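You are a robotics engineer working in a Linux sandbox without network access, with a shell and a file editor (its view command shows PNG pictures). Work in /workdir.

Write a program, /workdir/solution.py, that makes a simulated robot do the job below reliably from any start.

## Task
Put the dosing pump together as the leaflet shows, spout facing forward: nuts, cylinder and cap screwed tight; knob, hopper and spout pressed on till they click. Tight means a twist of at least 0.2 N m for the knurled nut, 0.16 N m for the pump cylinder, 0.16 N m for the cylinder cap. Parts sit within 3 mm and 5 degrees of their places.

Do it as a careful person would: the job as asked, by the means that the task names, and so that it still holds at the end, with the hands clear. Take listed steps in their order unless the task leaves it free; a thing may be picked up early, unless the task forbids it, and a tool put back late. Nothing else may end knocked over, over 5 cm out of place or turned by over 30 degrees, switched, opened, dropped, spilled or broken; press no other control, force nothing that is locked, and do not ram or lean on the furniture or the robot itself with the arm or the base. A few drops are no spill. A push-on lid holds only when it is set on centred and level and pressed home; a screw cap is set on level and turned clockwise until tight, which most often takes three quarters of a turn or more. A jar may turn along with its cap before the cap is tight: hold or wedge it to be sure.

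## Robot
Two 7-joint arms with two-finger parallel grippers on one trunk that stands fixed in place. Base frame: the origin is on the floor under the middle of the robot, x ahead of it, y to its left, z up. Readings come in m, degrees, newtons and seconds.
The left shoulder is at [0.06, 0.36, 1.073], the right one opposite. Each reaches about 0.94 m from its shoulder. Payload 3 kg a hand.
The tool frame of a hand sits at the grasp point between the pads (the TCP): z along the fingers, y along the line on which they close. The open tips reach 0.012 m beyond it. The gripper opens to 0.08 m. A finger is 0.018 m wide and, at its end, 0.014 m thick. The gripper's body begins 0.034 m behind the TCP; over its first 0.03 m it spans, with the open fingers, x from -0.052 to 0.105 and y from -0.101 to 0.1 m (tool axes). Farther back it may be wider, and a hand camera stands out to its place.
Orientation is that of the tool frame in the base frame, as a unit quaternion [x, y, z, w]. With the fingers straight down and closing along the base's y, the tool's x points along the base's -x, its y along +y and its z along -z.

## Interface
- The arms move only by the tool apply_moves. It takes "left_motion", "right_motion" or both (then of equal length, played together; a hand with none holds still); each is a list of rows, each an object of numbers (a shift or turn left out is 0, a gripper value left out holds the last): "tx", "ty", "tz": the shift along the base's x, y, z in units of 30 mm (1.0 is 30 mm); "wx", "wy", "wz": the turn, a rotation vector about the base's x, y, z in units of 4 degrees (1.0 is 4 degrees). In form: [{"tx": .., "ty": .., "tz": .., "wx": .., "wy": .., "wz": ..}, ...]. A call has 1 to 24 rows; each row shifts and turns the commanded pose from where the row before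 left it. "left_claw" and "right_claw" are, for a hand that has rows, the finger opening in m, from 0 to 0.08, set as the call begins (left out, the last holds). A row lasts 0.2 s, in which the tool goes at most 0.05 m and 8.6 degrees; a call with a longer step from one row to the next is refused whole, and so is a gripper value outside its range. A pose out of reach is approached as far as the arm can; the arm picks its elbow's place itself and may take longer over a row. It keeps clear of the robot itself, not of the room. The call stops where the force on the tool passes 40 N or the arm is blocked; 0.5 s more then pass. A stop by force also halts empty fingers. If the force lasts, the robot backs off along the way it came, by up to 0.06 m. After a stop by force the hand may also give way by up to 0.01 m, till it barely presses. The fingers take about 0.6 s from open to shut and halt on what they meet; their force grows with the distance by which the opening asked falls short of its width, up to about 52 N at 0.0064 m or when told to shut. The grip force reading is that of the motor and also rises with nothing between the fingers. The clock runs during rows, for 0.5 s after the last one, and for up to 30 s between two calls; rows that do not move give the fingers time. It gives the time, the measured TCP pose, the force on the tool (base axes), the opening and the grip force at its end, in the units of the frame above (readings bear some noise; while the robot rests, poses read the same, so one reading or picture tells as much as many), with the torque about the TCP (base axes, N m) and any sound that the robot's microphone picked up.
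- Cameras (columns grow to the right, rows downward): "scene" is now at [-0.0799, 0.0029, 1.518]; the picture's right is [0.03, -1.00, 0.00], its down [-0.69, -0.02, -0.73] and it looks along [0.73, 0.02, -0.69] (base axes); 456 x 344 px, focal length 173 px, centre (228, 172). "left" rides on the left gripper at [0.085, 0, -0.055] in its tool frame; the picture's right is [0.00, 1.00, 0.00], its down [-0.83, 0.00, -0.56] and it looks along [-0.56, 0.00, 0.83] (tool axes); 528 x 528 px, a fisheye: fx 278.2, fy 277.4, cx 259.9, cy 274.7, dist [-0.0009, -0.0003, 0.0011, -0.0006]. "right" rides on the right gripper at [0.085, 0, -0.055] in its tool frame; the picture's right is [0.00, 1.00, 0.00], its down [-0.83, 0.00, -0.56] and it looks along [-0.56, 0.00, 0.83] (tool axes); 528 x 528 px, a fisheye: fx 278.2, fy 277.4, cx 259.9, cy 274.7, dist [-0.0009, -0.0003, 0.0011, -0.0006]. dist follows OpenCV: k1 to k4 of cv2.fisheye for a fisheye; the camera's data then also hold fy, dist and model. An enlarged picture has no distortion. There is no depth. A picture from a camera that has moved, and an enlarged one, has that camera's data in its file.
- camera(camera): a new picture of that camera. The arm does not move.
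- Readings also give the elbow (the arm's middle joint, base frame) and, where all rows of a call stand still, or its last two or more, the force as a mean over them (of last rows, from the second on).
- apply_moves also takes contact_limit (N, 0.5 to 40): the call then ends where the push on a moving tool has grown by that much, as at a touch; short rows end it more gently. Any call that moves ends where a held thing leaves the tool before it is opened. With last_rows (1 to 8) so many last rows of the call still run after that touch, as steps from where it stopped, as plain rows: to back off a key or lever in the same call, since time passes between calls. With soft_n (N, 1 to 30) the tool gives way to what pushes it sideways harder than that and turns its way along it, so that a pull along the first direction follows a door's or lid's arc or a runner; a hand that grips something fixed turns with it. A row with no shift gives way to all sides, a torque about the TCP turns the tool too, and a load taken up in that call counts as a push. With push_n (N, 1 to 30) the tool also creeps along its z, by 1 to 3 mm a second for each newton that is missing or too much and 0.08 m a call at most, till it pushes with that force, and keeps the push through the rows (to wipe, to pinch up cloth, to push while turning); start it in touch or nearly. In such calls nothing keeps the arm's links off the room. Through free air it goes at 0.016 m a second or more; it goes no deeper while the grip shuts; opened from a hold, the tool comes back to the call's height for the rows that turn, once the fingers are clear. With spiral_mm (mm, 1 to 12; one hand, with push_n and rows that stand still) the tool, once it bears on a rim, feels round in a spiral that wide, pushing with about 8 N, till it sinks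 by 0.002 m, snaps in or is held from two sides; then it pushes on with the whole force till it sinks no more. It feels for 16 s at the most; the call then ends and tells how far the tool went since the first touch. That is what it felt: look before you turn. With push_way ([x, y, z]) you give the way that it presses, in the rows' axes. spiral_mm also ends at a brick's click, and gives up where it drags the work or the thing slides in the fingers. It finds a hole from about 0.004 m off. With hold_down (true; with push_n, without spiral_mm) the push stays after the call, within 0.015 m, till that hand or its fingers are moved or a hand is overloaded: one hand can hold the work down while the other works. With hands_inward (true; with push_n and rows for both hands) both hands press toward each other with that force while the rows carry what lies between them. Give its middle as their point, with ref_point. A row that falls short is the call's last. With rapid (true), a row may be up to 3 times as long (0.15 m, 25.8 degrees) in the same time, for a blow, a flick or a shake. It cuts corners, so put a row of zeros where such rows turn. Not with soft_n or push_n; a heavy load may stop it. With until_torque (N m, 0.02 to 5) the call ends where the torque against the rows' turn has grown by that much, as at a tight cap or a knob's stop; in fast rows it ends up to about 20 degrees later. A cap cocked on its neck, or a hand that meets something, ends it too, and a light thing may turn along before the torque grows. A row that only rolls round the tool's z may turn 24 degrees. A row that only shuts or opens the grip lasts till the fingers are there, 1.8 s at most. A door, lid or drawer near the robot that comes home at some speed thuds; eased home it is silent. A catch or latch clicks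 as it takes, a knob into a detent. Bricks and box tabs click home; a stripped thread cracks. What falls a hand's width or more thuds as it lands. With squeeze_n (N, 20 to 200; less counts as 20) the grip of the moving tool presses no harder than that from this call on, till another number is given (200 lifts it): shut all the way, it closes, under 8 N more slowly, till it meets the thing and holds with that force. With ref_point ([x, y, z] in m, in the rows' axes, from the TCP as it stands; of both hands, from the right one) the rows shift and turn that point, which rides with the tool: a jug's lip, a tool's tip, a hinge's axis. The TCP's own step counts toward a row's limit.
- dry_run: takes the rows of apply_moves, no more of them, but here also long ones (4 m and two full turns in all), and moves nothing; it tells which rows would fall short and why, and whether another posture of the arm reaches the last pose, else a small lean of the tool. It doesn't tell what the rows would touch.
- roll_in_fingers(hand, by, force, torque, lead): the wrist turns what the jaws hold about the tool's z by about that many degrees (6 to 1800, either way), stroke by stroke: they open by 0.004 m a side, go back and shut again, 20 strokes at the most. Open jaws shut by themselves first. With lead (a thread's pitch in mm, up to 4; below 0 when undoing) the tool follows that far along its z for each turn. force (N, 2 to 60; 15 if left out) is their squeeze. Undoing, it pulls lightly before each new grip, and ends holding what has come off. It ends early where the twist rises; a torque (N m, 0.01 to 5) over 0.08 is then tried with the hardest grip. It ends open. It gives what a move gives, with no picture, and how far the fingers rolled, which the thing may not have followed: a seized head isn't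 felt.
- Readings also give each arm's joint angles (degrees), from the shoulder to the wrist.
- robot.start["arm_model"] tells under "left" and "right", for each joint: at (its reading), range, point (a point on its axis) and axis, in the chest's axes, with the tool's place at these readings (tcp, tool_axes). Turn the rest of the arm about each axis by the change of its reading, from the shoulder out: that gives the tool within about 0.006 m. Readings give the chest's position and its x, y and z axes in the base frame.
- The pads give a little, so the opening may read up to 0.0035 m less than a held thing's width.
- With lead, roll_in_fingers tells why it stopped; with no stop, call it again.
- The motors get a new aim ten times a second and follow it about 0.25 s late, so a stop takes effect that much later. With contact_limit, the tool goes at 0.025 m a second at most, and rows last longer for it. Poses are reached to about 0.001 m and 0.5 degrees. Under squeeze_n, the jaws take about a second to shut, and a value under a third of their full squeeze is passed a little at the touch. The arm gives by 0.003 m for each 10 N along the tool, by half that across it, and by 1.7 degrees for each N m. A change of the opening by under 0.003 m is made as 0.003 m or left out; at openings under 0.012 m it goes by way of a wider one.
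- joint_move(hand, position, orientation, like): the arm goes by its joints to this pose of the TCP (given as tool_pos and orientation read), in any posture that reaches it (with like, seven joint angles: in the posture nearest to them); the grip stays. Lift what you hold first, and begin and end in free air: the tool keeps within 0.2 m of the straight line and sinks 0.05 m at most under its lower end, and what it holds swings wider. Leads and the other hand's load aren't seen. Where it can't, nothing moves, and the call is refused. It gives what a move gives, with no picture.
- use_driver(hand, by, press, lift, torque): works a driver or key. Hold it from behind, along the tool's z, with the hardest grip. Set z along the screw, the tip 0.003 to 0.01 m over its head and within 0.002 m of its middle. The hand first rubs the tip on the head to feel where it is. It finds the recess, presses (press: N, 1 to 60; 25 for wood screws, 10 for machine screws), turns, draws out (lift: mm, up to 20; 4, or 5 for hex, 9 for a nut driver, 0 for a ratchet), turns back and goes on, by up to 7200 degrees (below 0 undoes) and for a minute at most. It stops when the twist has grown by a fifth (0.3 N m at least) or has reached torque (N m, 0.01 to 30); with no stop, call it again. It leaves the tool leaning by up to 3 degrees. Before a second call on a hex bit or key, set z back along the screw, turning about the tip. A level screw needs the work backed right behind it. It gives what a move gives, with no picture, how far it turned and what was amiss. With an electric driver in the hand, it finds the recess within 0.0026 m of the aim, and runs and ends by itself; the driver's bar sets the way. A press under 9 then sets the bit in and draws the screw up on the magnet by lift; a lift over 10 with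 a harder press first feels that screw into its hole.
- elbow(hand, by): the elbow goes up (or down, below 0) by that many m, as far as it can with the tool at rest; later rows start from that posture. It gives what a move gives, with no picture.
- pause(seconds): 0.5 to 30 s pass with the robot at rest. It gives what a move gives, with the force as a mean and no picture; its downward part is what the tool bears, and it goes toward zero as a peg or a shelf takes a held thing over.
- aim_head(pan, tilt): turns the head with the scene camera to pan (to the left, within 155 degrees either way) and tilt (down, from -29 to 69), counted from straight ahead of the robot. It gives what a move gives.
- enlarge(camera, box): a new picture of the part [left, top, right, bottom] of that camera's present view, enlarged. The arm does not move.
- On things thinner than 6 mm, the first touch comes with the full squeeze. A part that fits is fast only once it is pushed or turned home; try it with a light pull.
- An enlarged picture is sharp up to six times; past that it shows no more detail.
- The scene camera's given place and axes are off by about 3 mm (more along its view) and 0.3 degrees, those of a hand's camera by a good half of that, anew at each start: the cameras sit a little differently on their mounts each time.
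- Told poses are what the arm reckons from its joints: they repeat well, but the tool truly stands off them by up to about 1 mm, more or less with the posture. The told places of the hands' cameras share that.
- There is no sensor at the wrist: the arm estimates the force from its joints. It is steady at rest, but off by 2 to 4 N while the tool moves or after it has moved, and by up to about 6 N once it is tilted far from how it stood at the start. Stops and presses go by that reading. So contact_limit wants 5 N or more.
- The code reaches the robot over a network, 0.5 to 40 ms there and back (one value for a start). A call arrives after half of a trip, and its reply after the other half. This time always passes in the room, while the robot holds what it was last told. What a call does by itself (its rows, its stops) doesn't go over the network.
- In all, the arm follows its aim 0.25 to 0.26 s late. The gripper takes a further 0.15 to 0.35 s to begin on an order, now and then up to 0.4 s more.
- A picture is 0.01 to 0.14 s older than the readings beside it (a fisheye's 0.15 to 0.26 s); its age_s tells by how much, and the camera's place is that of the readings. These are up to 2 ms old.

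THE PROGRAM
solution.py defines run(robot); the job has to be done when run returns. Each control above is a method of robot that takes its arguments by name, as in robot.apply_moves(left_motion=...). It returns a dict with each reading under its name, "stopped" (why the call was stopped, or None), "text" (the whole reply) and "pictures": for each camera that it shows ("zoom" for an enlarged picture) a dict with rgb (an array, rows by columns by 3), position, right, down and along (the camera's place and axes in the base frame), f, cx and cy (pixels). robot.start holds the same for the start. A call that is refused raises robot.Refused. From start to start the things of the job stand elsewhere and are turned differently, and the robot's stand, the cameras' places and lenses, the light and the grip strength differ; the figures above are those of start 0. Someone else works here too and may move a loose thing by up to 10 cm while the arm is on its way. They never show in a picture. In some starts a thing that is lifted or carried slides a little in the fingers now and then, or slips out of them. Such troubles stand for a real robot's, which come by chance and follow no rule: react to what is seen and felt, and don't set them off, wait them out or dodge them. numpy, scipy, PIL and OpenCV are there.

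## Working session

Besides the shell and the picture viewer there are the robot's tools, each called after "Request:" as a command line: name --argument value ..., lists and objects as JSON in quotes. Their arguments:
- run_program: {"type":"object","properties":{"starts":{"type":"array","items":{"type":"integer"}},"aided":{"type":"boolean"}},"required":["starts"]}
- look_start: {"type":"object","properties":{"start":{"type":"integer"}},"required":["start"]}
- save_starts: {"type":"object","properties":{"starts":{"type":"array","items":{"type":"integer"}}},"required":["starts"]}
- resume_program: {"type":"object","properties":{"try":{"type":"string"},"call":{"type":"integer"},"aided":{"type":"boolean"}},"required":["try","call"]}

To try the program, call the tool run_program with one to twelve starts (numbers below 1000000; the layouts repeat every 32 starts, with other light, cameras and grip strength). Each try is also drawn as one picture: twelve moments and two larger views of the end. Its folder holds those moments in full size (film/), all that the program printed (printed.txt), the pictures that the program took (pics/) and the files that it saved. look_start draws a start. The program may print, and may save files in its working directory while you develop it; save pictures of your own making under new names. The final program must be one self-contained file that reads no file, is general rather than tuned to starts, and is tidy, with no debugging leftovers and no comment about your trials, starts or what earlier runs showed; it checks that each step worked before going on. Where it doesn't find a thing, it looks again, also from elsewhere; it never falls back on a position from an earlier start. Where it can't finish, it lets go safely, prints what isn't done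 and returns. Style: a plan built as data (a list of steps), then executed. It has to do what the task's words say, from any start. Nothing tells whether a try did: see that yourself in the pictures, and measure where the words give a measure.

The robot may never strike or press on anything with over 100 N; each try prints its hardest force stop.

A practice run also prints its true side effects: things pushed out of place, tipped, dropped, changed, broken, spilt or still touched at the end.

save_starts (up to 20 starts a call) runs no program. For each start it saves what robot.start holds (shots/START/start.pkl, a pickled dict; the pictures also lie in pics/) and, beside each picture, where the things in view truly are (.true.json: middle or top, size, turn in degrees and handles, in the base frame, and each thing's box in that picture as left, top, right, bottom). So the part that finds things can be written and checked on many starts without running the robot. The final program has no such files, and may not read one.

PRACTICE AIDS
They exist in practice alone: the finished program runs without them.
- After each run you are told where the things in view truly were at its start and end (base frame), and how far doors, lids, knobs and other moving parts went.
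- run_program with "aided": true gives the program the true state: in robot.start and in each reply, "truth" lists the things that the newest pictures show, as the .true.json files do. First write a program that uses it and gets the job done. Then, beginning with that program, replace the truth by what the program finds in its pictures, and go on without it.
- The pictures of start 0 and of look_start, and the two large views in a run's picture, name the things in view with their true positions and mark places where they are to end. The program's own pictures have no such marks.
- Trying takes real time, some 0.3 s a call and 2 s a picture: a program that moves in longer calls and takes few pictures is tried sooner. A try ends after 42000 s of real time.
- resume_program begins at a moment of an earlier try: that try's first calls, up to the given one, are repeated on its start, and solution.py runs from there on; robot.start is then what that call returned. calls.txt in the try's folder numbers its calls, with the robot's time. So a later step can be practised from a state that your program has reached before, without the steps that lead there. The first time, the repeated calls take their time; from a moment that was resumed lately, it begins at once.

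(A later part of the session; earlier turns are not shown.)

```bash
cd /workdir && sed -n 368,416p dev/p1_vision.py; cat dev/p2_arm.py
```

```text
MODELS = {
    "tray": Model([Slab((284, 244, 11))], [border("navy", 134, 115, 11), border("table", 156, 136, 11)],
                  11 * MM, 11 * MM, 122 * MM, 284 * MM, 180),
    "stand": Model([Slab((240, 120, 12))] + [Slab((42, 22, 0), (u, -43.7, 12)) for u in (-PORT, PORT)]
                   + [Lathe(STUD_PROFILE, (u, 0, 12)) for u in (-STUD, STUD)],
                   [stripes("teal", 220, (-29, 32, 50), 12), dots("green", 9, (-PORT, -44, 12)),
                    dots("orange", 9, (PORT, -44, 12))], 12 * MM, 79 * MM, 60 * MM, 240 * MM, 360),
    "block": plate(30, POCKETS, [stripes("white", 200, (-18, 18), 30)], 180),
    "gasket": plate(3, POCKETS, [stripes("scarlet", 200, (-18, 18), 3)], 180),
    "cover": plate(20, [(-PORT, 36), (-PORT, 18.2), (-PORT, 16.4), (0, 24.4), (PORT, 32), (PORT, 14.2), (PORT, 12.4)],
                   [stripes("grey", 200, (-21, 21), 20), dots("green", 14, (-PORT, 0, 20)),
                    dots("orange", 12, (PORT, 0, 20))], 360),
    "ball": Model([Ball(8)], [dots("grey", 3, (0, 0, 16)), dots("navy or teal or table", 11.5, (0, 0, 6))],
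                  11 * MM, 16 * MM, 8 * MM),
    "seat": turned("blue", [(0, 3), (5, 3), (5, 0), (10.5, 0), (12, 1.5), (11.8, 23.8), (9.7, 24), (8.5, 22.8), (8.5, 6),
                            (0, 6)], [dots("blue", 10.5, (0, 0, 24))], 24),
    "nut": turned("brass", [(0, 8), (4.3, 8), (4.3, 0), (9, 0), (9, 5), (12.3, 5), (13.7, 6.5), (13.7, 16.5), (12.3, 18),
                            (4.3, 18), (4.3, 9), (0, 9)], [dots("brass or white", 9, (0, 0, 18))], 18),
    "cylinder": turned("grey or slate", [(0, 0), (11.8, 0), (11.8, 10), (17, 10), (16.8, 75.8), (14.4, 76), (12.9, 74.5),
                                         (12.9, 14), (0, 14)],
                       [dots("black", 6, (0, 0, 76)), dots("grey", 15.5, (0, 0, 76))], 76,
                       *[Rim(34.2, (0, 0, z)) for z in range(25, 60, 8)]),
    "piston": turned("grey or slate", [(0, 0), (11.5, 0), (12.5, 1), (12.5, 16), (5, 16), (4.8, 91.8), (3.5, 92), (3.5, 99),
                                       (2.5, 100), (0, 100)], [dots("white", 9, (0, 0, 16))], 16),
    "cap": turned("black or slate", [(0, 11), (17, 11), (17, 0), (20.8, 0), (20.7, 15.9), (5.6, 16), (5.6, 12), (0, 12)],
                  [dots("black or slate", 13, (0, 0, 16)), dots("black", 2.5, (0, 0, 16))], 16),
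    "knob": turned("red", [(0, 9), (4, 9), (4, 0), (13, 0), (13, 18), (9, 22), (0, 22)],
                   [dots("red", 6, (0, 0, 22)), dots("red", 13.2, (0, 0, 13))], 20),
    "hopper": turned("green", [(0, 0), (8, 0), (8, 10), (11, 10), (11, 34), (28, 60), (28, 92), (26, 92), (26, 61), (0, 35)],
                     [dots("green", 18, (0, 0, 92))], 92),
    "spout": turned("orange", [(0, 0), (6, 0), (6, 10), (10, 10), (10, 42), (8, 44), (0, 44)],
                    [dots("orange", 5, (0, 0, 44)), dots("orange", 1, (0, 0, 44))], 43,
                    Lathe([(3.1, 10), (3.1, 39)], (0, 0, 34.3), turn("x", 90)), period=360),
}
# The ends of the pins that a nut, the cap and the knob go over; their origin is the tip.
PINS = {
    "stud": Placed(Lathe([(0, 0), (4, 0), (4, 11), (3, 12), (0, 12)]), frame(-12 * MM * UP)),
    "rod": Placed(Lathe([(0, 0), (4.8, 0), (4.8, 19.8), (3.5, 20), (3.5, 27), (2.5, 28), (0, 28)]), frame(-28 * MM * UP)),
}


def fingertips(width):
    """The outlines of the two pads as the hand's camera sees them, in the tool's frame."""
    outline = [((8.95, -5.4), (8.95, 9.6)), ((1, 9.6), (8.95, 9.6)), ((1, -5.4), (8.95, -5.4))]
    marks = [[(9, side * (width / 2 / MM + y), z) for y, z in ends] for side in (-1, 1) for ends in outline]
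    pads = [("black", np.array([(9, side * (width / 2 / MM + y), z) for y in (3, 7) for z in (-3, 2, 7)]) * MM)
            for side in (-1, 1)]
    return Model([Lines(marks)], pads, 0.0, 0.0, 0.0)



# ---------------------------------------------------------------- the arms

DOWN = np.diag([-1.0, 1.0, -1.0])
ROW_KEYS = ("tx", "ty", "tz", "wx", "wy", "wz")
LEAFLET_LINE = 0.92  # the leaflet stands behind this x
HOPELESS = 20.0      # drawbacks from which on a pose is not used


class Setback(Exception):
    """Something went wrong that another attempt may mend."""


def pointing(yaw, lean=0.0):
    """The tool's rotation with the fingers down, leaning by lean toward the bearing yaw."""
    return turn("z", yaw) @ turn("y", -lean) @ DOWN


def heading(poses):
    return np.degrees(np.arctan2(-poses[..., 0, 1], poses[..., 1, 1]))


def lean_of(pose):
    forward, _, upward = turn("z", -heading(pose)) @ pose[:3, 2]
    return float(np.degrees(np.arctan2(forward, -upward)))


def raised(pose, height):
    return frame(UP * height) @ pose


def drawn_back(poses, distance):
    """Tool poses, each moved backward along its fingers."""
    result = np.array(poses)
    result[..., :3, 3] -= np.asarray(distance)[..., None] * poses[..., :3, 2]
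    return result


def difference(start, end):
    """The shift (m) and the rotation vector (degrees), in base axes, from one pose to another."""
    return end[:3, 3] - start[:3, 3], np.degrees(Rotation.from_matrix(end[:3, :3] @ start[:3, :3].T).as_rotvec())


def carried(poses, points):
    """The points as each of several poses carries them."""
    return np.einsum("nij,pj->npi", poses[:, :3, :3], points) + poses[:, None, :3, 3]


def lattice(xs, ys, zs):
    return np.stack(np.meshgrid(xs, ys, zs), -1).reshape(-1, 3) * MM


def finger_points(width):
    inner = width / 2 / MM
    return np.vstack([lattice((-9, 0, 9), np.outer((-1, 1), (inner, inner + 14 + 0.3 * (12 - z))), z)
                      for z in (12, -3, -18, -33)])


BODY_POINTS = np.vstack([lattice((-21, -10, 0, 10, 21), np.linspace(-101, 101, 21), -34),
                         lattice((-21, 21), np.linspace(-101, 101, 21), -75),
                         lattice((-53, -40, -28), (-16, 0, 16), (-44, -80)),
                         lattice((35, 50, 68, 86, 105), (-15, 0, 15), (-40, -80)),
                         (circle(6)[:, None] * 48 - UP * np.array([[130], [190], [250]])).reshape(-1, 3) * MM])


def beside_and_above(points, posts):
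    """How far points are from the sides, and over the tops, of upright posts (rows of x, y, radius, top)."""
    offsets = points[..., None, :] - posts[:, [0, 1, 3]]
    return np.hypot(offsets[..., 0], offsets[..., 1]) - posts[:, 2], offsets[..., 2]


def gaps(points, posts):
    """How far each set of points keeps from the posts."""
    beside, above = beside_and_above(points, posts)
    apart_both_ways = (beside > 0) & (above > 0)
    return np.where(apart_both_ways, np.hypot(beside, above), np.maximum(beside, above)).min((-1, -2), initial=1.0)


def lack(value, wanted, unit):
    """A cost that grows with how far a value falls short of what is wanted."""
    return (np.maximum(wanted - value, 0) / unit) ** 2


def strain(roll):
    """The cost of a wrist that is turned this far from the middle of its range."""
    return lack(-np.abs(wrapped(roll)), -125, 6)


class Hand:
    """One arm with its gripper and camera; the bench tells what it has to keep clear of."""

    def __init__(self, robot, side, bench):
        self.robot, self.side, self.bench = robot, side, bench
        self.sign = 1 if side == "left" else -1
        self.shoulder = np.array([0.06, 0.36 * self.sign, 1.073])
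        self.clicked = False
        self.read(robot.start)
        self.aim = self.pose.copy()
        self.lens = Picture(robot.start["pictures"][side])
        self.camera = inverse(self.pose) @ self.lens.pose
        self.white = np.ones(3)
        self.load = None

    def read(self, reply):
        rotation = Rotation.from_quat(reply[f"{self.side}_orientation"]).as_matrix()
        self.pose = frame(reply[f"{self.side}_tool_pos"], rotation)
        self.force = np.array(reply[f"{self.side}_force"])
        self.width = reply[f"{self.side}_width"]
        self.wrist = self.sign * (reply[f"{self.side}_joint angles"][6] + 45)
        self.clicked |= "snap" in str(reply.get("heard"))
        return reply

    # ---- what the arm can do

    def easy_yaw(self, places):
        """The tool's yaw that leaves the wrist in the middle of its range."""
        offsets = places - self.shoulder
        return np.degrees(np.arctan2(offsets[..., 1], offsets[..., 0])) - 45 * self.sign

    def roll(self, poses):
        return wrapped(heading(poses) - self.easy_yaw(poses[..., :3, 3]))

    def reach_to_spare(self, poses):
        along = poses[..., :3, 2]
        flange = poses[..., :3, 3] - 0.207 * along - self.shoulder
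        return 0.719 - np.hypot((flange * along).sum(-1), np.linalg.norm(np.cross(flange, along), axis=-1) - 0.088)

    def drawbacks(self, poses, width, posts, watched=None):
        """For each tool pose a cost: for a stretched arm, a wrung wrist, a tight spot and a blocked view."""
        body, outward = carried(poses, BODY_POINTS), poses[:, :2, 3] - self.shoulder[:2]
        low, high = body.min((0, 1)), body.max((0, 1))
        posts = posts[(np.abs(posts[:, :2] - (low + high)[:2] / 2) < (high - low)[:2] / 2 + 0.04).all(1)]
        pointing_out = (poses[:, :2, 2] * outward).sum(1) / np.linalg.norm(outward, axis=1)
        reach = np.minimum(self.reach_to_spare(poses), self.reach_to_spare(raised(poses, 0.18)) + 5 * MM)
        cost = (lack(reach, 16 * MM, 3.3 * MM) + strain(self.roll(poses)) + lack(-pointing_out, -0.65, 0.01)
                + lack(gaps(body, posts), 10 * MM, 2.1 * MM)
                + lack(gaps(carried(poses, finger_points(width)), posts), 5 * MM, 1.5 * MM)
                + lack(self.bench.headroom(body), 10 * MM, 1.4 * MM)
                + lack(LEAFLET_LINE - body[..., 0].max(1), 0, 25 * MM))
        if watched is not None:
            eyes = (poses @ self.camera)[:, None, :3, 3] + 25 * MM * UP
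            cost += 4 * (gaps(eyes + (watched - eyes) * np.linspace(0, 0.7, 12)[:, None], posts) < 3 * MM)
        return cost

    # ---- moving

    def play(self, rows, claw=None, firmly=False, **options):
        """Plays rows and tells whether they were stopped; a stop that wasn't asked for is a setback."""
        may_stop = firmly or any(name in options for name in ("contact_limit", "until_torque", "push_n"))
        if claw is not None:
            options[f"{self.side}_claw"] = float(np.clip(claw, 0, 0.08))
        for first in range(0, len(rows), 24):
            reply = self.read(self.robot.apply_moves(**{f"{self.side}_motion": rows[first:first + 24]}, **options))
            if reply["stopped"]:
                self.aim = self.pose.copy()
                if not may_stop or "left the tool" in reply["stopped"]:
                    raise Setback(reply["stopped"])
                return True
        return False

    def move(self, *poses, stride=0.035, still=0, **options):
        """Goes through the poses on straight lines."""
        rows = []
        for pose in poses:
            shift, rotation = difference(self.aim, pose)
            count = max(1, int(np.ceil(max(np.linalg.norm(shift) / stride, np.linalg.norm(rotation) / 8.3))))
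            marks = np.round(np.linspace(0 * shift, shift, count + 1), 4)  # the arm takes shifts to 0.1 mm
            rows += [dict(zip(ROW_KEYS, np.r_[step / 0.03, rotation / 4 / count].tolist()))
                     for step in np.diff(marks, axis=0)]
            self.aim = frame(place_of(self.aim) + marks[-1], pose[:3, :3])
        return self.play(rows + [{}] * still, **options)

    def rise(self, height, **options):
        return self.move(raised(self.aim, height), **options)

    def wiggle(self, depth, radius, pivot=None, **options):
        """Goes down by depth on a star-shaped path, so that what bears on a rim slips off it.

        With a pivot, the tool mostly swings to and fro about that point."""
        start, count, corners = self.aim, 12, []
        for k in range(1, count):
            offset = turn("z", 154 * k) @ (radius, 0, 0)
            change = frame(offset)
            if pivot is not None:
                change = upright(pivot + 0.3 * offset, np.degrees(offset[0] / apart(pivot, start[:, 3]))) @ frame(-pivot)
            corners.append(raised(change @ start, -depth * k / count))
        return self.move(*corners, raised(start, -depth), stride=1.1 * radius, **options)

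    def spin(self, degrees, **options):
        """Sets the fingers, then turns the upright tool clockwise about itself."""
        count = max(1, int(np.ceil(abs(degrees) / 24)))
        self.aim = frame(place_of(self.aim), turn("z", -degrees) @ self.aim[:3, :3])
        return self.play([{}] + [{"wz": float(-degrees / count / 4)}] * count, **options)

    def resume_aim(self):
        """At rest in free air: takes the measured pose for the commanded one if the two have come apart."""
        shift, rotation = difference(self.aim, self.pose)
        if np.linalg.norm(shift) > 1.5 * MM or np.linalg.norm(rotation) > 0.9:
            self.aim = self.pose.copy()

    def route(self, goal, count):
        """Poses straight across from the present aim to the goal, at no height, that keep the wrist in range."""
        ends = [np.r_[pose[:2, 3], 0, self.roll(pose), lean_of(pose)] for pose in (self.aim, goal)]
        return np.array([frame(way[:3], pointing(self.easy_yaw(way[:3]) + way[3], way[4]))
                         for way in np.linspace(*ends, count)])

    def travel(self, goal, **options):
        """Goes up as far as need be, across and down to the goal, and comes to rest there."""
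        points = [BODY_POINTS, finger_points(max(self.width, options.get("claw", 0)))]
        if self.load:
            points.append(moved(self.load.grip, self.load.part.hull()))
        points = carried(self.route(goal, 24), np.vstack(points))
        beside, above = beside_and_above(points, self.bench.posts())
        height = max(self.aim[2, 3], goal[2, 3], TABLE + 50 * MM - points[..., 2].min(),
                     15 * MM - above[beside < 15 * MM].min(initial=1.0))
        first = 0 if height > self.aim[2, 3] + 4 * MM else 1
        last = 4 if height > goal[2, 3] + 4 * MM else 3
        self.move(*raised(self.route(goal, 4), height)[first:last], goal, still=2, **options)
        self.resume_aim()

    def settle(self, goal):
        """Goes to a near pose as exactly as the arm can."""
        self.move(goal, stride=0.015, still=1)
        shift, rotation = difference(self.pose, goal)
        if np.linalg.norm(shift) > 1.0 * MM or np.linalg.norm(rotation) > 0.4:
            self.aim = frame(place_of(goal) - 0.7 * shift, Rotation.from_rotvec(-0.7 * rotation, True).as_matrix() @ goal[:3, :3])
            self.move(goal, still=1)

    def screw_home(self, torque, pitch):
        """Screws on what is between the fingers; tells whether the twist rose to the torque."""
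        reply = self.read(self.robot.roll_in_fingers(hand=self.side, by=900, force=15, torque=torque, lead=pitch))
        self.aim = self.pose.copy()
        return "torque asked for" in (reply["stopped"] or "")

    def close_on(self, width, squeeze):
        self.move(claw=0, still=2, squeeze_n=squeeze)
        if abs(self.width - width) > 2.5 * MM:
            raise Setback(f"the jaws shut to {self.width / MM:.0f} mm instead of {width / MM:.0f} mm")

    # ---- seeing

    def view(self):
        """The camera's whole view."""
        data = self.robot.camera(camera=self.side)["pictures"][self.side]
        return Picture(data, self.pose @ self.camera, self.white)

    def closeup(self, points):
        """An enlarged picture that takes in these points."""
        pixels = self.lens.project(points, self.pose @ self.camera)
        low, high = pixels.min(0), pixels.max(0)
        half = float(np.clip((high - low).max() / 2, 44, 190))
        middle = np.clip((low + high) / 2, half + 1, 527 - half)
        box = [int(round(v)) for v in (*(middle - half), *(middle + half))]
        data = self.robot.enlarge(camera=self.side, box=box)["pictures"]["zoom"]
        return Picture(data, self.pose @ self.camera, self.white)

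    def calibrate(self):
        """Takes the white from the table top, and the camera's seat from where it shows the open fingertips."""
        self.white = np.ones(3)
        view = self.view()
        plan, shown = view.plan(np.arange(0.58, 0.9, 4 * MM), view.eye[1] + np.arange(-0.3, 0.3, 4 * MM), TABLE)
        brightness = plan[shown].sum(1)
        self.white = np.median(plan[shown][brightness > np.median(brightness)], 0)
        picture = self.closeup(moved(self.pose, lattice(9, (-60, 60), (-10, 15))))
        seen = best(fit(picture, fingertips(self.width), frame(depth * picture.pose[:3, 2]) @ self.pose,
                        [3 * MM] * 3 + [0.15] * 3, slide=7 * MM) for depth in np.arange(-10, 11, 2) * MM)
        if seen.score > 0.5:
            self.camera = inverse(seen.pose) @ picture.pose

    def hides(self, points):
        """Which points lie within the fingers or the palm."""
        x, y, z = np.moveaxis(moved(inverse(self.pose), points), -1, 0)
        depth = np.abs(y) - self.width / 2
        fingers = (np.abs(x) < 0.011) & (z < 0.013) & (depth > -0.0005) & (depth < 0.016 + 0.3 * (0.012 - z))
        return fingers | ((np.abs(x) < 0.023) & (np.abs(y) < 0.103) & (z < -0.033))
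```

```bash
cd /workdir && sed -n 1,500p dev/p3_job.py
```

```text
# ---------------------------------------------------------------- the parts and the bench

@dataclass(frozen=True)
class Grip:
    """How a kind of part is held, in mm, N and degrees."""
    height: float        # of the TCP over the part's foot
    width: float         # what the jaws read on it
    opening: float       # on the way to it
    squeeze: float
    leans: tuple
    ways: tuple = (0,)   # the tool's yaws on the part
    shift: float = 0.0   # of the TCP from the part's axis, along the way
    spare: float = 10.5  # by how much the fingers may stay short of it
    waists: tuple = ()   # the heights at which it is taken from the side, if not the same

    def holds(self):
        """The tool's poses in the part's frame."""
        return [frame(turn("z", way) @ (self.shift, 0, self.height) * MM, pointing(way, lean) @ turn("z", flip))
                for way in self.ways for lean in self.leans for flip in (0, 180)]


FLAT, LOW, TALL = (0, -10, 10), (0, 10, 20), (0, 10, 20, 30, 40)
GRIPS = {
    "block": Grip(24, 48, 64, 200, FLAT),
    "gasket": Grip(3, 47.4, 64, 20, (0,)),
    "cover": Grip(20, 48, 64, 200, FLAT),
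    "hopper": Grip(84, 54.6, 75, 30, TALL, waists=(78,)),
    "knob": Grip(16, 24.7, 45, 30, LOW),
    "spout": Grip(48.5, 18.5, 38, 40, LOW, (45, 135), 5.5),
    "seat": Grip(22, 23, 45, 30, LOW),
    "piston": Grip(85, 9.3, 35, 30, TALL, waists=(50, 70)),
    "cylinder": Grip(68, 33.4, 55, 30, TALL, waists=(45, 62)),
    "cap": Grip(17, 41, 60, 30, LOW),
    "nut": Grip(16, 27, 48, 30, LOW),
    "ball": Grip(18.5, 14.6, 35, 20, (0,), spare=1),
}
PAIRED = ("seat", "ball", "nut")
# The rests that parts have in their trays: offset along the part, length, breadth and height (mm).
RESTS = {
    "ball": [(0, 24, 24, 5)],
    "spout": [(0, 24, 24, 10)],
    "hopper": [(0, 28, 28, 10)],
    "piston": [(0, 37, 37, 8)],
    "cylinder": [(0, 37, 37, 8)],
    "gasket": [(u, 10, 36, 12) for u in (-75, -25, 25, 75)],
}
STUD_STAGES = (74, 62)  # heights (mm) just under the studs' tips and under the step where their threads end


@dataclass(eq=False)
class Part:
    kind: str
    pose: np.ndarray
    fast: bool = False   # it has clicked home
    stray: bool = False  # it has left its place in the tray, and may rest in any posture
    snags: tuple = ()    # the tool's poses in which taking it has failed

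    @property
    def model(self):
        return MODELS[self.kind]

    @property
    def fallen(self):
        return tilt_of(self.pose) > 32

    def spine(self):
        half = max(self.model.length / 2 - self.model.breadth, 0) / MM
        return lattice(np.linspace(-half, half, 1 + int(half / 10)), 0, 0)

    def core(self, levels):
        """Points in its own frame, on so many levels from its top down, that it keeps within its breadth of."""
        spine = lattice(0, (0, -20, -40), 0) if self.kind == "spout" else self.spine()
        return (spine + UP * np.linspace(self.model.height, 0, levels)[:, None, None]).reshape(-1, 3)

    def hull(self):
        return (self.core(2)[:, None] + circle(8) * self.model.breadth).reshape(-1, 3)

    def posts(self, base=np.eye(4)):
        """Upright posts that cover it: rows of x, y, radius and top."""
        pose, breadth = base @ self.pose, self.model.breadth
        slope = np.hypot(*pose[:2, 2])
        levels = 1 + int(self.model.height * slope / (12 * MM)) + self.fallen
        return [(x, y, breadth, z + slope * breadth) for x, y, z in moved(pose, self.core(levels))]

    def holds(self):
        """The tool's poses, in its frame, in which it could be taken, sorted by how they lean to its axis."""
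        grip = GRIPS[self.kind]
        if not self.fallen:
            turns = np.array([upright((0, 0, 0), yaw) for yaw in np.arange(0, 360, self.model.period or 15)])
            return [turns @ hold for hold in grip.holds()]
        level = inverse(self.pose) @ frame(place_of(self.pose), turn("ZY", (yaw_of(self.pose[:, 2:]), tilt_of(self.pose))))
        turns = np.array([level @ upright((0, 0, 0), yaw) for yaw in range(0, 360, 15)])
        grips = [replace(grip, leans=range(0, 51, 10))]
        grips += [replace(grip, leans=range(55, 121, 5), height=waist) for waist in grip.waists or [grip.height]]
        if self.model.squat:
            grips += [replace(grip, leans=range(125, 181, 5), height=self.model.height / MM - grip.height)]
        return [turns @ hold for each in grips for hold in replace(each, ways=(0,), shift=0).holds()]


@dataclass
class Load:
    part: Part
    grip: np.ndarray  # the part's pose in the tool's frame
    goal: np.ndarray = None  # its pose, in the stand's frame, where it is to be let go, if it is to be mounted
    tries: int = 0


def flat(place):
    return complex(place[0], place[1])


def outside(pose, points, length=MODELS["tray"].length, breadth=2 * MODELS["tray"].breadth):
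    """How far points of the table, given as complex numbers, lie outside a rectangle, such as a tray."""
    local = (points - flat(place_of(pose))) / flat(pose[:, 0])
    return np.maximum(np.abs(local.real) - length / 2, np.abs(local.imag) - breadth / 2)


def around(place, reach):
    return np.array([(place[0] - reach, place[0] + reach), (place[1] - reach, place[1] + reach)])


def alike(pose, other, distance, degrees):
    """Whether two poses have about the same place and axis."""
    return apart(place_of(pose), place_of(other)) < distance and tilt_of(inverse(pose) @ other) < degrees


def group(shapes, paint=()):
    """Shapes that are fitted as one; they lie within the room of the finished pump."""
    return Model(shapes, paint, 0.0, 0.19, 0.06, 0.24)


def any_of(*tests):
    return lambda points: np.any([test(points) for test in tests], 0)


class Bench:
    """What is known of the things on the table, and how the hands look for them."""

    def __init__(self, robot):
        self.hands = self.left, self.right = Hand(robot, "left", self), Hand(robot, "right", self)
        self.busy = None
        self.stand = None
        self.stand_moved = False
        self.loose = []
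        self.fitted = []  # with their poses in the stand's frame
        self.last_seen = {}
        self.misses = []  # sightings that a closer look didn't bear out
        self.trays = {}
        self.terraces = []  # low rectangles, each over those before it: pose, length, breadth and top
        self.front = 0.57

    def site(self, u, height):
        return self.stand @ frame((u * MM, 0, height * MM))

    def posts(self, *without):
        posts = [post for part in self.loose if part not in without for post in part.posts()]
        if self.stand is not None:
            posts += [post for part in self.fitted if part not in without for post in part.posts(self.stand)]
            posts += [(x, y, 4 * MM, z) for x, y, z in moved(self.stand, lattice((-STUD, STUD), 0, 79))]
        return np.array(posts).reshape(-1, 4)

    def assembly(self, without=None):
        parts = [Placed(part.model, part.pose) for part in self.fitted if part is not without]
        return group([MODELS["stand"]] + parts, MODELS["stand"].paint)

    def in_tray(self, place, inset=0.0):
        return any(outside(tray, flat(place)) < -inset for tray in self.trays.values())

    def headroom(self, points):
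        """How far each set of points keeps above the table, the trays, their rests and the stand's plate."""
        spots, ground = points[..., 0] + 1j * points[..., 1], np.full(points.shape[:-1], TABLE)
        plate = [] if self.stand is None else [(self.stand, 244 * MM, 124 * MM, TABLE + MODELS["stand"].face)]
        for pose, length, breadth, top in self.terraces + plate:
            ground[outside(pose, spots, length, breadth) < 0] = top
        return (points[..., 2] - ground).min(-1)

    def floor(self, place):
        """The height on which a loose part lies there."""
        if self.in_tray(place):
            return TRAY
        if self.stand is None:
            return TABLE
        u, v, _ = np.abs(moved(inverse(self.stand), (*place[:2], 0)))
        layers = [Part("stand", frame())] + self.fitted
        return TABLE + max((part.pose[2, 3] + part.model.face for part in layers
                            if u < part.model.length / 2 and v < part.model.breadth), default=0.0)

    # ---- sharing the room

    def use(self, hand):
        """Gives the room over the table to this hand."""
        if self.busy not in (hand, None):
            self.park(self.busy)
        self.busy = hand
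        return hand

    @staticmethod
    def park(hand):
        place = np.array([0.5, 0.42 * hand.sign, 1.0])
        hand.travel(frame(place, pointing(hand.easy_yaw(place) + np.clip(hand.roll(hand.aim), -90, 90))))

    def overlook(self, spot):
        """Brings a free hand to where its camera overlooks this spot of the table."""
        hand = self.use(min(self.hands, key=lambda h: apart(h.shoulder, spot) + bool(h.load) - 0.1 * (h is self.busy)))
        way = np.array([spot[0] - 0.04, spot[1]]) - hand.shoulder[:2]
        way *= min(1.0, 0.76 / np.linalg.norm(way))
        hand.travel(frame((*hand.shoulder[:2] + way, 1.01), pointing(0)), claw=0.08)
        return hand

    def lookouts(self, near):
        """Looks from over this spot first, then from over all the others."""
        others = [(x, y) for x in (0.66, 0.84) for y in (-0.45, -0.2, 0.05, 0.3, 0.55)]
        for spot in [near] + sorted(others, key=lambda spot: apart(spot, near)):
            yield self.overlook(spot), around(spot, 0.17)

    # ---- finding

    def note_tray(self, hand, picture):
        area = around((0.75, picture.eye[1]), 0.18)
        seen = best(detect(picture, MODELS["tray"], area, lambda _: TABLE, np.arange(0, 180, 3.0), 3, hand.hides))
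        if seen.score < 0.15:
            raise Setback("no tray is in view")
        self.trays[hand.side] = seen.pose
        self.terraces += [(seen.pose, 286 * MM, 246 * MM, TABLE + 11 * MM), (seen.pose, 264 * MM, 224 * MM, TRAY)]
        return seen.pose

    def note_rests(self, tray):
        for part in self.loose:
            if outside(tray, flat(place_of(part.pose))) < 0:
                pose = part.pose if part.model.length else frame(place_of(part.pose), tray[:3, :3])
                self.terraces += [(pose @ frame((u * MM, 0, 0)), length * MM, breadth * MM, TRAY + height * MM)
                                  for u, length, breadth, height in RESTS.get(part.kind, ())]

    def note_front(self, picture):
        xs = np.arange(0.45, 0.65, 3 * MM)
        plan, shown = picture.plan(xs, picture.eye[1] + np.arange(-0.2, 0.2, 5 * MM), TABLE)
        on_table = (likeness(plan, "table") * shown).mean(1)
        self.front = xs[np.argmax(on_table[4:] - on_table[:-4]) + 2]

    def missing(self, kind):
        known = self.loose + self.fitted + [hand.load.part for hand in self.hands if hand.load]
        return (2 if kind in PAIRED else 1) - sum(part.kind == kind for part in known)

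    def scan(self, hand, kinds, area, stray=False):
        """Notes the parts of these kinds within the area that aren't known yet."""
        area[0] = np.clip(area[0], self.front, LEAFLET_LINE + 0.05)
        if MODELS[kinds[0]].length:
            views = [(hand.view(), area)]
        else:
            heights = np.array([TABLE, TRAY + max(MODELS[kind].height for kind in kinds)]) / MM
            halves = [[(low, (low + high) / 2), ((low + high) / 2, high)] for low, high in area]
            tiles = [np.array([xs, ys]) for xs in halves[0] for ys in halves[1]]
            views = [(hand.closeup(lattice(*(tile + (-0.02, 0.02)) / MM, heights)), tile) for tile in tiles]
        eye = views[0][0].eye
        for kind in kinds:
            floor = (lambda _: TRAY + 12 * MM) if kind == "gasket" and not stray else self.floor
            sightings = [seen for picture, tile in views for seen in
                         (detect_stray if stray else detect)(picture, MODELS[kind], tile, floor, hidden=hand.hides)]
            for seen in sorted(sightings, key=lambda seen: -seen.score - 0.25 * self.in_tray(seen.pose[:, 3], 20 * MM)):
                part, posts = Part(kind, seen.pose, stray=stray), self.posts()
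                face = moved(part.pose, UP * part.model.face)
                in_the_clear = gaps(np.linspace(face, eye, 60), posts[posts[:, 3] > face[2] - 6 * MM]) > 3 * MM
                mistaken = any(miss.kind == kind and alike(miss.pose, part.pose, 8 * MM, 25) for miss in self.misses)
                if seen.score > (0.45 if stray else 0.3) and in_the_clear and not mistaken and self.missing(kind):
                    self.loose.insert(0 if stray else len(self.loose), part)

    def find(self, kind):
        """A loose part of this kind; while one is missing, the table is searched for it."""
        if self.missing(kind):
            for hand, area in self.lookouts(self.last_seen.get(kind, (0.76, 0.35 if MODELS[kind].length else -0.25))):
                self.scan(hand, [kind], area, stray=True)
                if not self.missing(kind):
                    break
        for part in self.loose:
            if part.kind == kind:
                return part
        self.misses.clear()
        raise Setback(f"the {kind} is nowhere to be seen")

    def fit_stand(self, picture, guess, hidden, without=None):
        """Fits the stand with what is on it, from a few turns of the guess."""
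        model, spread = self.assembly(without), (5 * MM, 5 * MM, 0.3 * MM, 0.02, 0.02, 2)
        return max((fit(picture, model, guess @ upright((0, 0, 0), yaw), spread, 6 * MM, hidden) for yaw in (0, -1.6, 1.6)),
                   key=lambda seen: seen.support)

    def find_stand(self):
        known = [] if self.stand is None else [self.stand]
        for hand, area in self.lookouts(place_of(known[0]) if known else (0.75, 0.06)):
            picture = hand.view()
            poses = known + upright_guesses(picture, MODELS["stand"], area, TABLE, np.arange(0, 360, 4.0), 3)
            seen = best(self.fit_stand(picture, pose, hand.hides) for pose in poses)
            if seen.score > 0.35:
                self.stand, self.stand_moved = upright((*seen.pose[:2, 3], TABLE), yaw_of(seen.pose)), False
                return
        raise Setback("the stand is nowhere to be seen")

    # ---- measuring from close by

    def measure_loose(self, hand, part):
        """Measures a part from over it, and forgets it if it is gone."""
        model, before = part.model, part.pose
        picture, middle = hand.closeup(model.box(before, 20 * MM)), middle_of(model, before)
        if part.stray:
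            found = detect_stray(picture, model, around(middle, 20 * MM), self.floor, hand.hides)
            if part.kind != "ball":
                found.append(fit_fallen(picture, model, before, self.floor, hand.hides))
        else:
            yaws = yaw_of(before) + np.array([0, -4, 4, -8, 8, -12, 12] if model.period else [0])
            found = detect(picture, model, around(middle, 20 * MM), lambda _: before[2, 3], yaws, 2, hand.hides)
            found.append(fit(picture, model, before, hidden=hand.hides))
        twins = [other.pose for other in self.loose if other.kind == part.kind and other is not part]
        seen = best(seen for seen in found if not any(alike(seen.pose, twin, 8 * MM, 180) for twin in twins))
        self.last_seen[part.kind] = middle
        if seen.score < (0.45 if part.stray else 0.33):
            self.loose.remove(part)
            self.misses.append(part)
            raise Setback(f"the {part.kind} is not where it was")
        part.pose = turned_like(model, seen.pose, before)
        if not part.stray:
            part.pose[2, 3] = before[2, 3]
        if apart(middle, middle_of(model, part.pose)) > 8 * MM or np.linalg.norm(difference(before, part.pose)[1]) > 14:
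            part.stray = True
            raise Setback(f"the {part.kind} lies otherwise than thought")

    @staticmethod
    def measure_load(hand):
        """Measures how the part sits in the fingers, where it may have slid or swung."""
        model, guess = hand.load.part.model, hand.pose @ hand.load.grip
        picture = hand.closeup(model.box(guess, 12 * MM))
        tilt = 2.5 if hand.load.part.stray else max(0.3, model.height / (80 * MM))
        if model.length:
            spread = (3 * MM, 0.5 * MM, 3 * MM, 0.3, 3, 0.5)
            changes = [(0, 0, z * MM, 0, swing, 0) for z in (0, -4, -8) for swing in (0, -3, 3)]
        else:
            spread = (2 * MM, 2 * MM, 0.05 * MM, tilt, tilt, 3 if model.period else 1e-3)
            changes = [(0, 0, z * MM, 0, 0, 0) for z in (0, 2, 3, 4, *range(-2, -11, -1))]

        def merit(seen):
            shift = (place_of(seen.pose) - place_of(guess)) / MM
            return seen.support - 0.08 * np.hypot(*shift[:2]) - 0.05 * (abs(shift[2]) > 1.5)

        seen = max((fit(picture, model, guess @ twist(change), spread, 2 * MM, hand.hides) for change in changes), key=merit)
        if seen.support < 0.25:
            raise Setback(f"the {hand.load.part.kind} can't be made out in the fingers")
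        hand.load.grip = inverse(hand.pose) @ seen.pose

    def screens(self, hand):
        """What hides the stand from a hand's camera."""
        if not hand.load:
            return hand.hides
        return any_of(hand.hides, Placed(hand.load.part.model, hand.pose @ hand.load.grip).contains)

    def measure_stand(self, hand, points, without=None):
        """Measures the stand, with what is on it, by the edges near these points; gives the picture."""
        picture, hidden = hand.closeup(points), self.screens(hand)
        if without:
            hidden = any_of(hidden, Placed(without.model, self.stand @ without.pose).contains)
        seen = self.fit_stand(picture, self.stand, hidden, without)
        if seen.support < 0.33:
            self.stand_moved = True
            raise Setback("the stand is not where it was")
        self.stand = upright((*seen.pose[:2, 3], TABLE), yaw_of(seen.pose))
        return picture

    def inspect(self, hand, part):
        """Where a part truly sits on the stand, from over it; None if it isn't there."""
        model, expected = part.model, self.stand @ part.pose
        picture = hand.closeup(model.box(expected, 18 * MM))
        if part.kind == "ball":
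            crown = replace(model, paint=model.paint[:1])
            return expected if colour_agreement(picture, crown, expected, hand.hides) > 0.15 else None
        hidden = any_of(hand.hides, Placed(self.assembly(part), self.stand).contains)
        spread = (MM, MM, 3 * MM, 1, 3 if model.length else 1, 3 if model.period else 1e-3)
        changes = [(0, 0, z * MM, 0, swing, 0) for z in (0, 4, 8, 13, 19, 26)
                   for swing in ((0, -3, 3) if model.length and z else (0,))]
        seen = max((fit(picture, model, expected @ twist(change), spread, 3 * MM, hidden) for change in changes),
                   key=lambda seen: seen.support - 0.05 * apart(place_of(seen.pose), place_of(expected)) / MM)
        return seen.pose if seen.support > (0.45 if seen.colour > 0.3 else 0.6) else None

    # ---- after a setback

    def recover(self):
        """Frees the working hand, notes where a load that it has lost may be, and finds the stand if need be."""
        hand = self.busy
        if hand is None:
            return
        load = hand.load
        if load and abs(hand.width - GRIPS[load.part.kind].width * MM) > 3 * MM:
            self.last_seen[load.part.kind], hand.load = place_of(hand.pose), None
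            if load.goal is not None and alike(hand.pose @ load.grip, self.stand @ load.goal, 8 * MM, 15):
                self.fitted.append(Part(load.part.kind, load.goal))
        if not hand.load:
            hand.move(claw=hand.width + 12 * MM, still=1)
        hand.move(raised(hand.pose, 30 * MM), contact_limit=20, still=2)
        hand.resume_aim()
        if self.stand_moved:
            self.find_stand()


# ---------------------------------------------------------------- taking parts up and setting them down

def shortfall(bench, part, poses):
    """How far the fingers have to stay back from these poses to keep clear of the ground."""
    tips = np.vstack([finger_points(width * MM)[:12] for width in (GRIPS[part.kind].opening, GRIPS[part.kind].width)])
    back = np.zeros(len(poses))
    for _ in range(2):
        lacking = 1.2 * MM - bench.headroom(carried(drawn_back(poses, back), tips))
        back += np.maximum(lacking, 0) / np.maximum(-poses[:, 2, 2], 0.3)
    return back


def cost_of_taking(bench, hand, part, holds, posts):
    poses, grip = part.pose @ holds, GRIPS[part.kind]
    back = shortfall(bench, part, poses)
    cost = hand.drawbacks(drawn_back(poses, back), grip.opening * MM, posts, moved(part.pose, UP * part.model.face))
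    for snag in part.snags:
        cost += 6 * (poses[:, :3, 1] @ snag[:3, 1]) ** 12
    return cost + (back / (7 * MM)) ** 2 + lack(-back, -grip.spare * MM, 0.4 * MM) + np.abs(hand.roll(poses) - hand.wrist) / 200


def pick_up(bench, hand, part, hold):
    grip = GRIPS[part.kind]
    over = 110 if part.model.length else 60 if part.fallen else 45
    bench.use(hand).travel(raised(part.pose @ hold, over * MM), claw=grip.opening * MM)
    bench.measure_loose(hand, part)
    grasp = drawn_back(part.pose @ hold, shortfall(bench, part, (part.pose @ hold)[None])[0])
    near = drawn_back(grasp, 15 * MM if part.fallen else 0)
    hand.move(raised(near, 30 * MM))
    try:
        hand.move(near, grasp, contact_limit=8)
        if (place_of(part.pose @ hold) - place_of(hand.pose)) @ grasp[:3, 2] > (grip.spare + 2.5) * MM:
            raise Setback(f"the fingers met something on the way to the {part.kind}")
        hand.close_on(grip.width * MM, grip.squeeze)
    except Setback:
        part.stray, part.snags = True, (*part.snags, grasp)
        raise
    held = inverse(hand.pose) @ part.pose
    held[1, 3] -= moved(held, UP * hold[2, 3])[1]
    bench.loose.remove(part)
    hand.load = Load(part, held)
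    hand.rise(20 * MM, stride=10 * MM)


def free_spots(bench, hand, part):
    """The roomiest flat places in and between the trays that the hand reaches, with a cost for each."""
    cell, (right, left) = 5 * MM, sorted(tray[1, 3] for tray in bench.trays.values())
    xs, ys = np.arange(bench.front, LEAFLET_LINE, cell), np.arange(right - 0.18, left + 0.18, cell)
    grid = np.stack(np.broadcast_arrays(xs[:, None], ys[None, :], 0.0), -1)
    ground, spots = -bench.headroom(grid[:, :, None]), grid[..., 0] + 1j * grid[..., 1]
    in_tray = np.min([outside(tray, spots) for tray in bench.trays.values()], 0) < 0
    free = (ground < TRAY + MM) & (in_tray | ((right < ys) & (ys < left)))
    for x, y, radius, _ in bench.posts(part):
        free &= np.abs(spots - complex(x, y)) > radius + 8 * MM
    room = cell * cv2.distanceTransform(np.pad(free, 1).astype(np.uint8), cv2.DIST_L2, 5)[1:-1, 1:-1] - part.model.breadth
    cost = (lack(room, 30 * MM, 12 * MM) + lack(room, 8 * MM, MM) + 1.0 * ~in_tray - room / (50 * MM)
            + lack(-np.abs(spots - flat(hand.shoulder)), -0.68, 35 * MM) + ~in_tray * lack(xs - bench.front, 0.1, 0.02)[:, None])
    found = []
    for _ in range(16 if part.model.length else 6):
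        index = np.unravel_index(np.argmin(cost), cost.shape)
        found.append((grid[index] + UP * ground[index], cost[index]))
        cost[np.abs(spots - spots[index]) < 40 * MM] = np.inf
    return found


def way_down(bench, hand, part, grip, spots):
    """The cost and the tool's pose of the best way to let go of a part that is held so.

    It is to stand; where the hand can't lean far enough for that, it is laid with its top toward the arm."""
    model, posts, width = part.model, bench.posts(part), (GRIPS[part.kind].width + 10) * MM
    erect = np.degrees(np.arctan2(-grip[0, 2], -grip[2, 2]))
    places = np.array([upright(place, yaw) for place, _ in spots for yaw in range(0, 360, 15)])
    fixed = np.repeat([cost for _, cost in spots], 24)
    options = [(np.inf, None)]
    for lying in (0, -90, 90) if model.coat else (0,):
        for slant in (0, -8, 8, -16, 16, -24, 24) if model.squat and model.coat else (0,):
            lean = wrapped(erect + lying + slant)
            if not -82 < lean < 35 or abs(lean) > abs(lean - slant):
                continue
            poses = places @ resting(model, np.zeros(3), pointing(0, lean) @ grip[:3, :3])
            tools = poses @ inverse(grip)
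            drop = np.max([0 * fixed, 8 * MM - bench.headroom(carried(tools, BODY_POINTS)),
                           MM - bench.headroom(carried(tools, finger_points(width)))], 0)
            tools[:, 2, 3] += drop
            hull = carried(poses, part.hull())
            cost = (fixed + hand.drawbacks(tools, width, posts) + (slant / 11) ** 2 + abs(lean) / 40
                    + (drop / (5 * MM if model.squat or model.length or lying else 1.5 * MM)) ** 2
                    + lack(gaps(hull, posts), 22 * MM, 4 * MM))
            if lying:
                top = poses[:, 0, 2] + 1j * poses[:, 1, 2]
                cost += 18 + (np.angle(top / flat(hand.shoulder - spots[0][0]), deg=True) / 45) ** 2
            elif model.period:
                yaws = np.degrees(np.arctan2(poses[:, 1, 0], poses[:, 0, 0]))
                cost += lack(-np.abs(wrapped(yaws - yaw_of(bench.stand), model.period)), -60, 20 if model.length else 100)
                cost += lack(bench.headroom(hull), -MM, 0.5 * MM)
            options.append((cost.min(), tools[np.argmin(cost)]))
    return min(options, key=lambda option: option[0])
```

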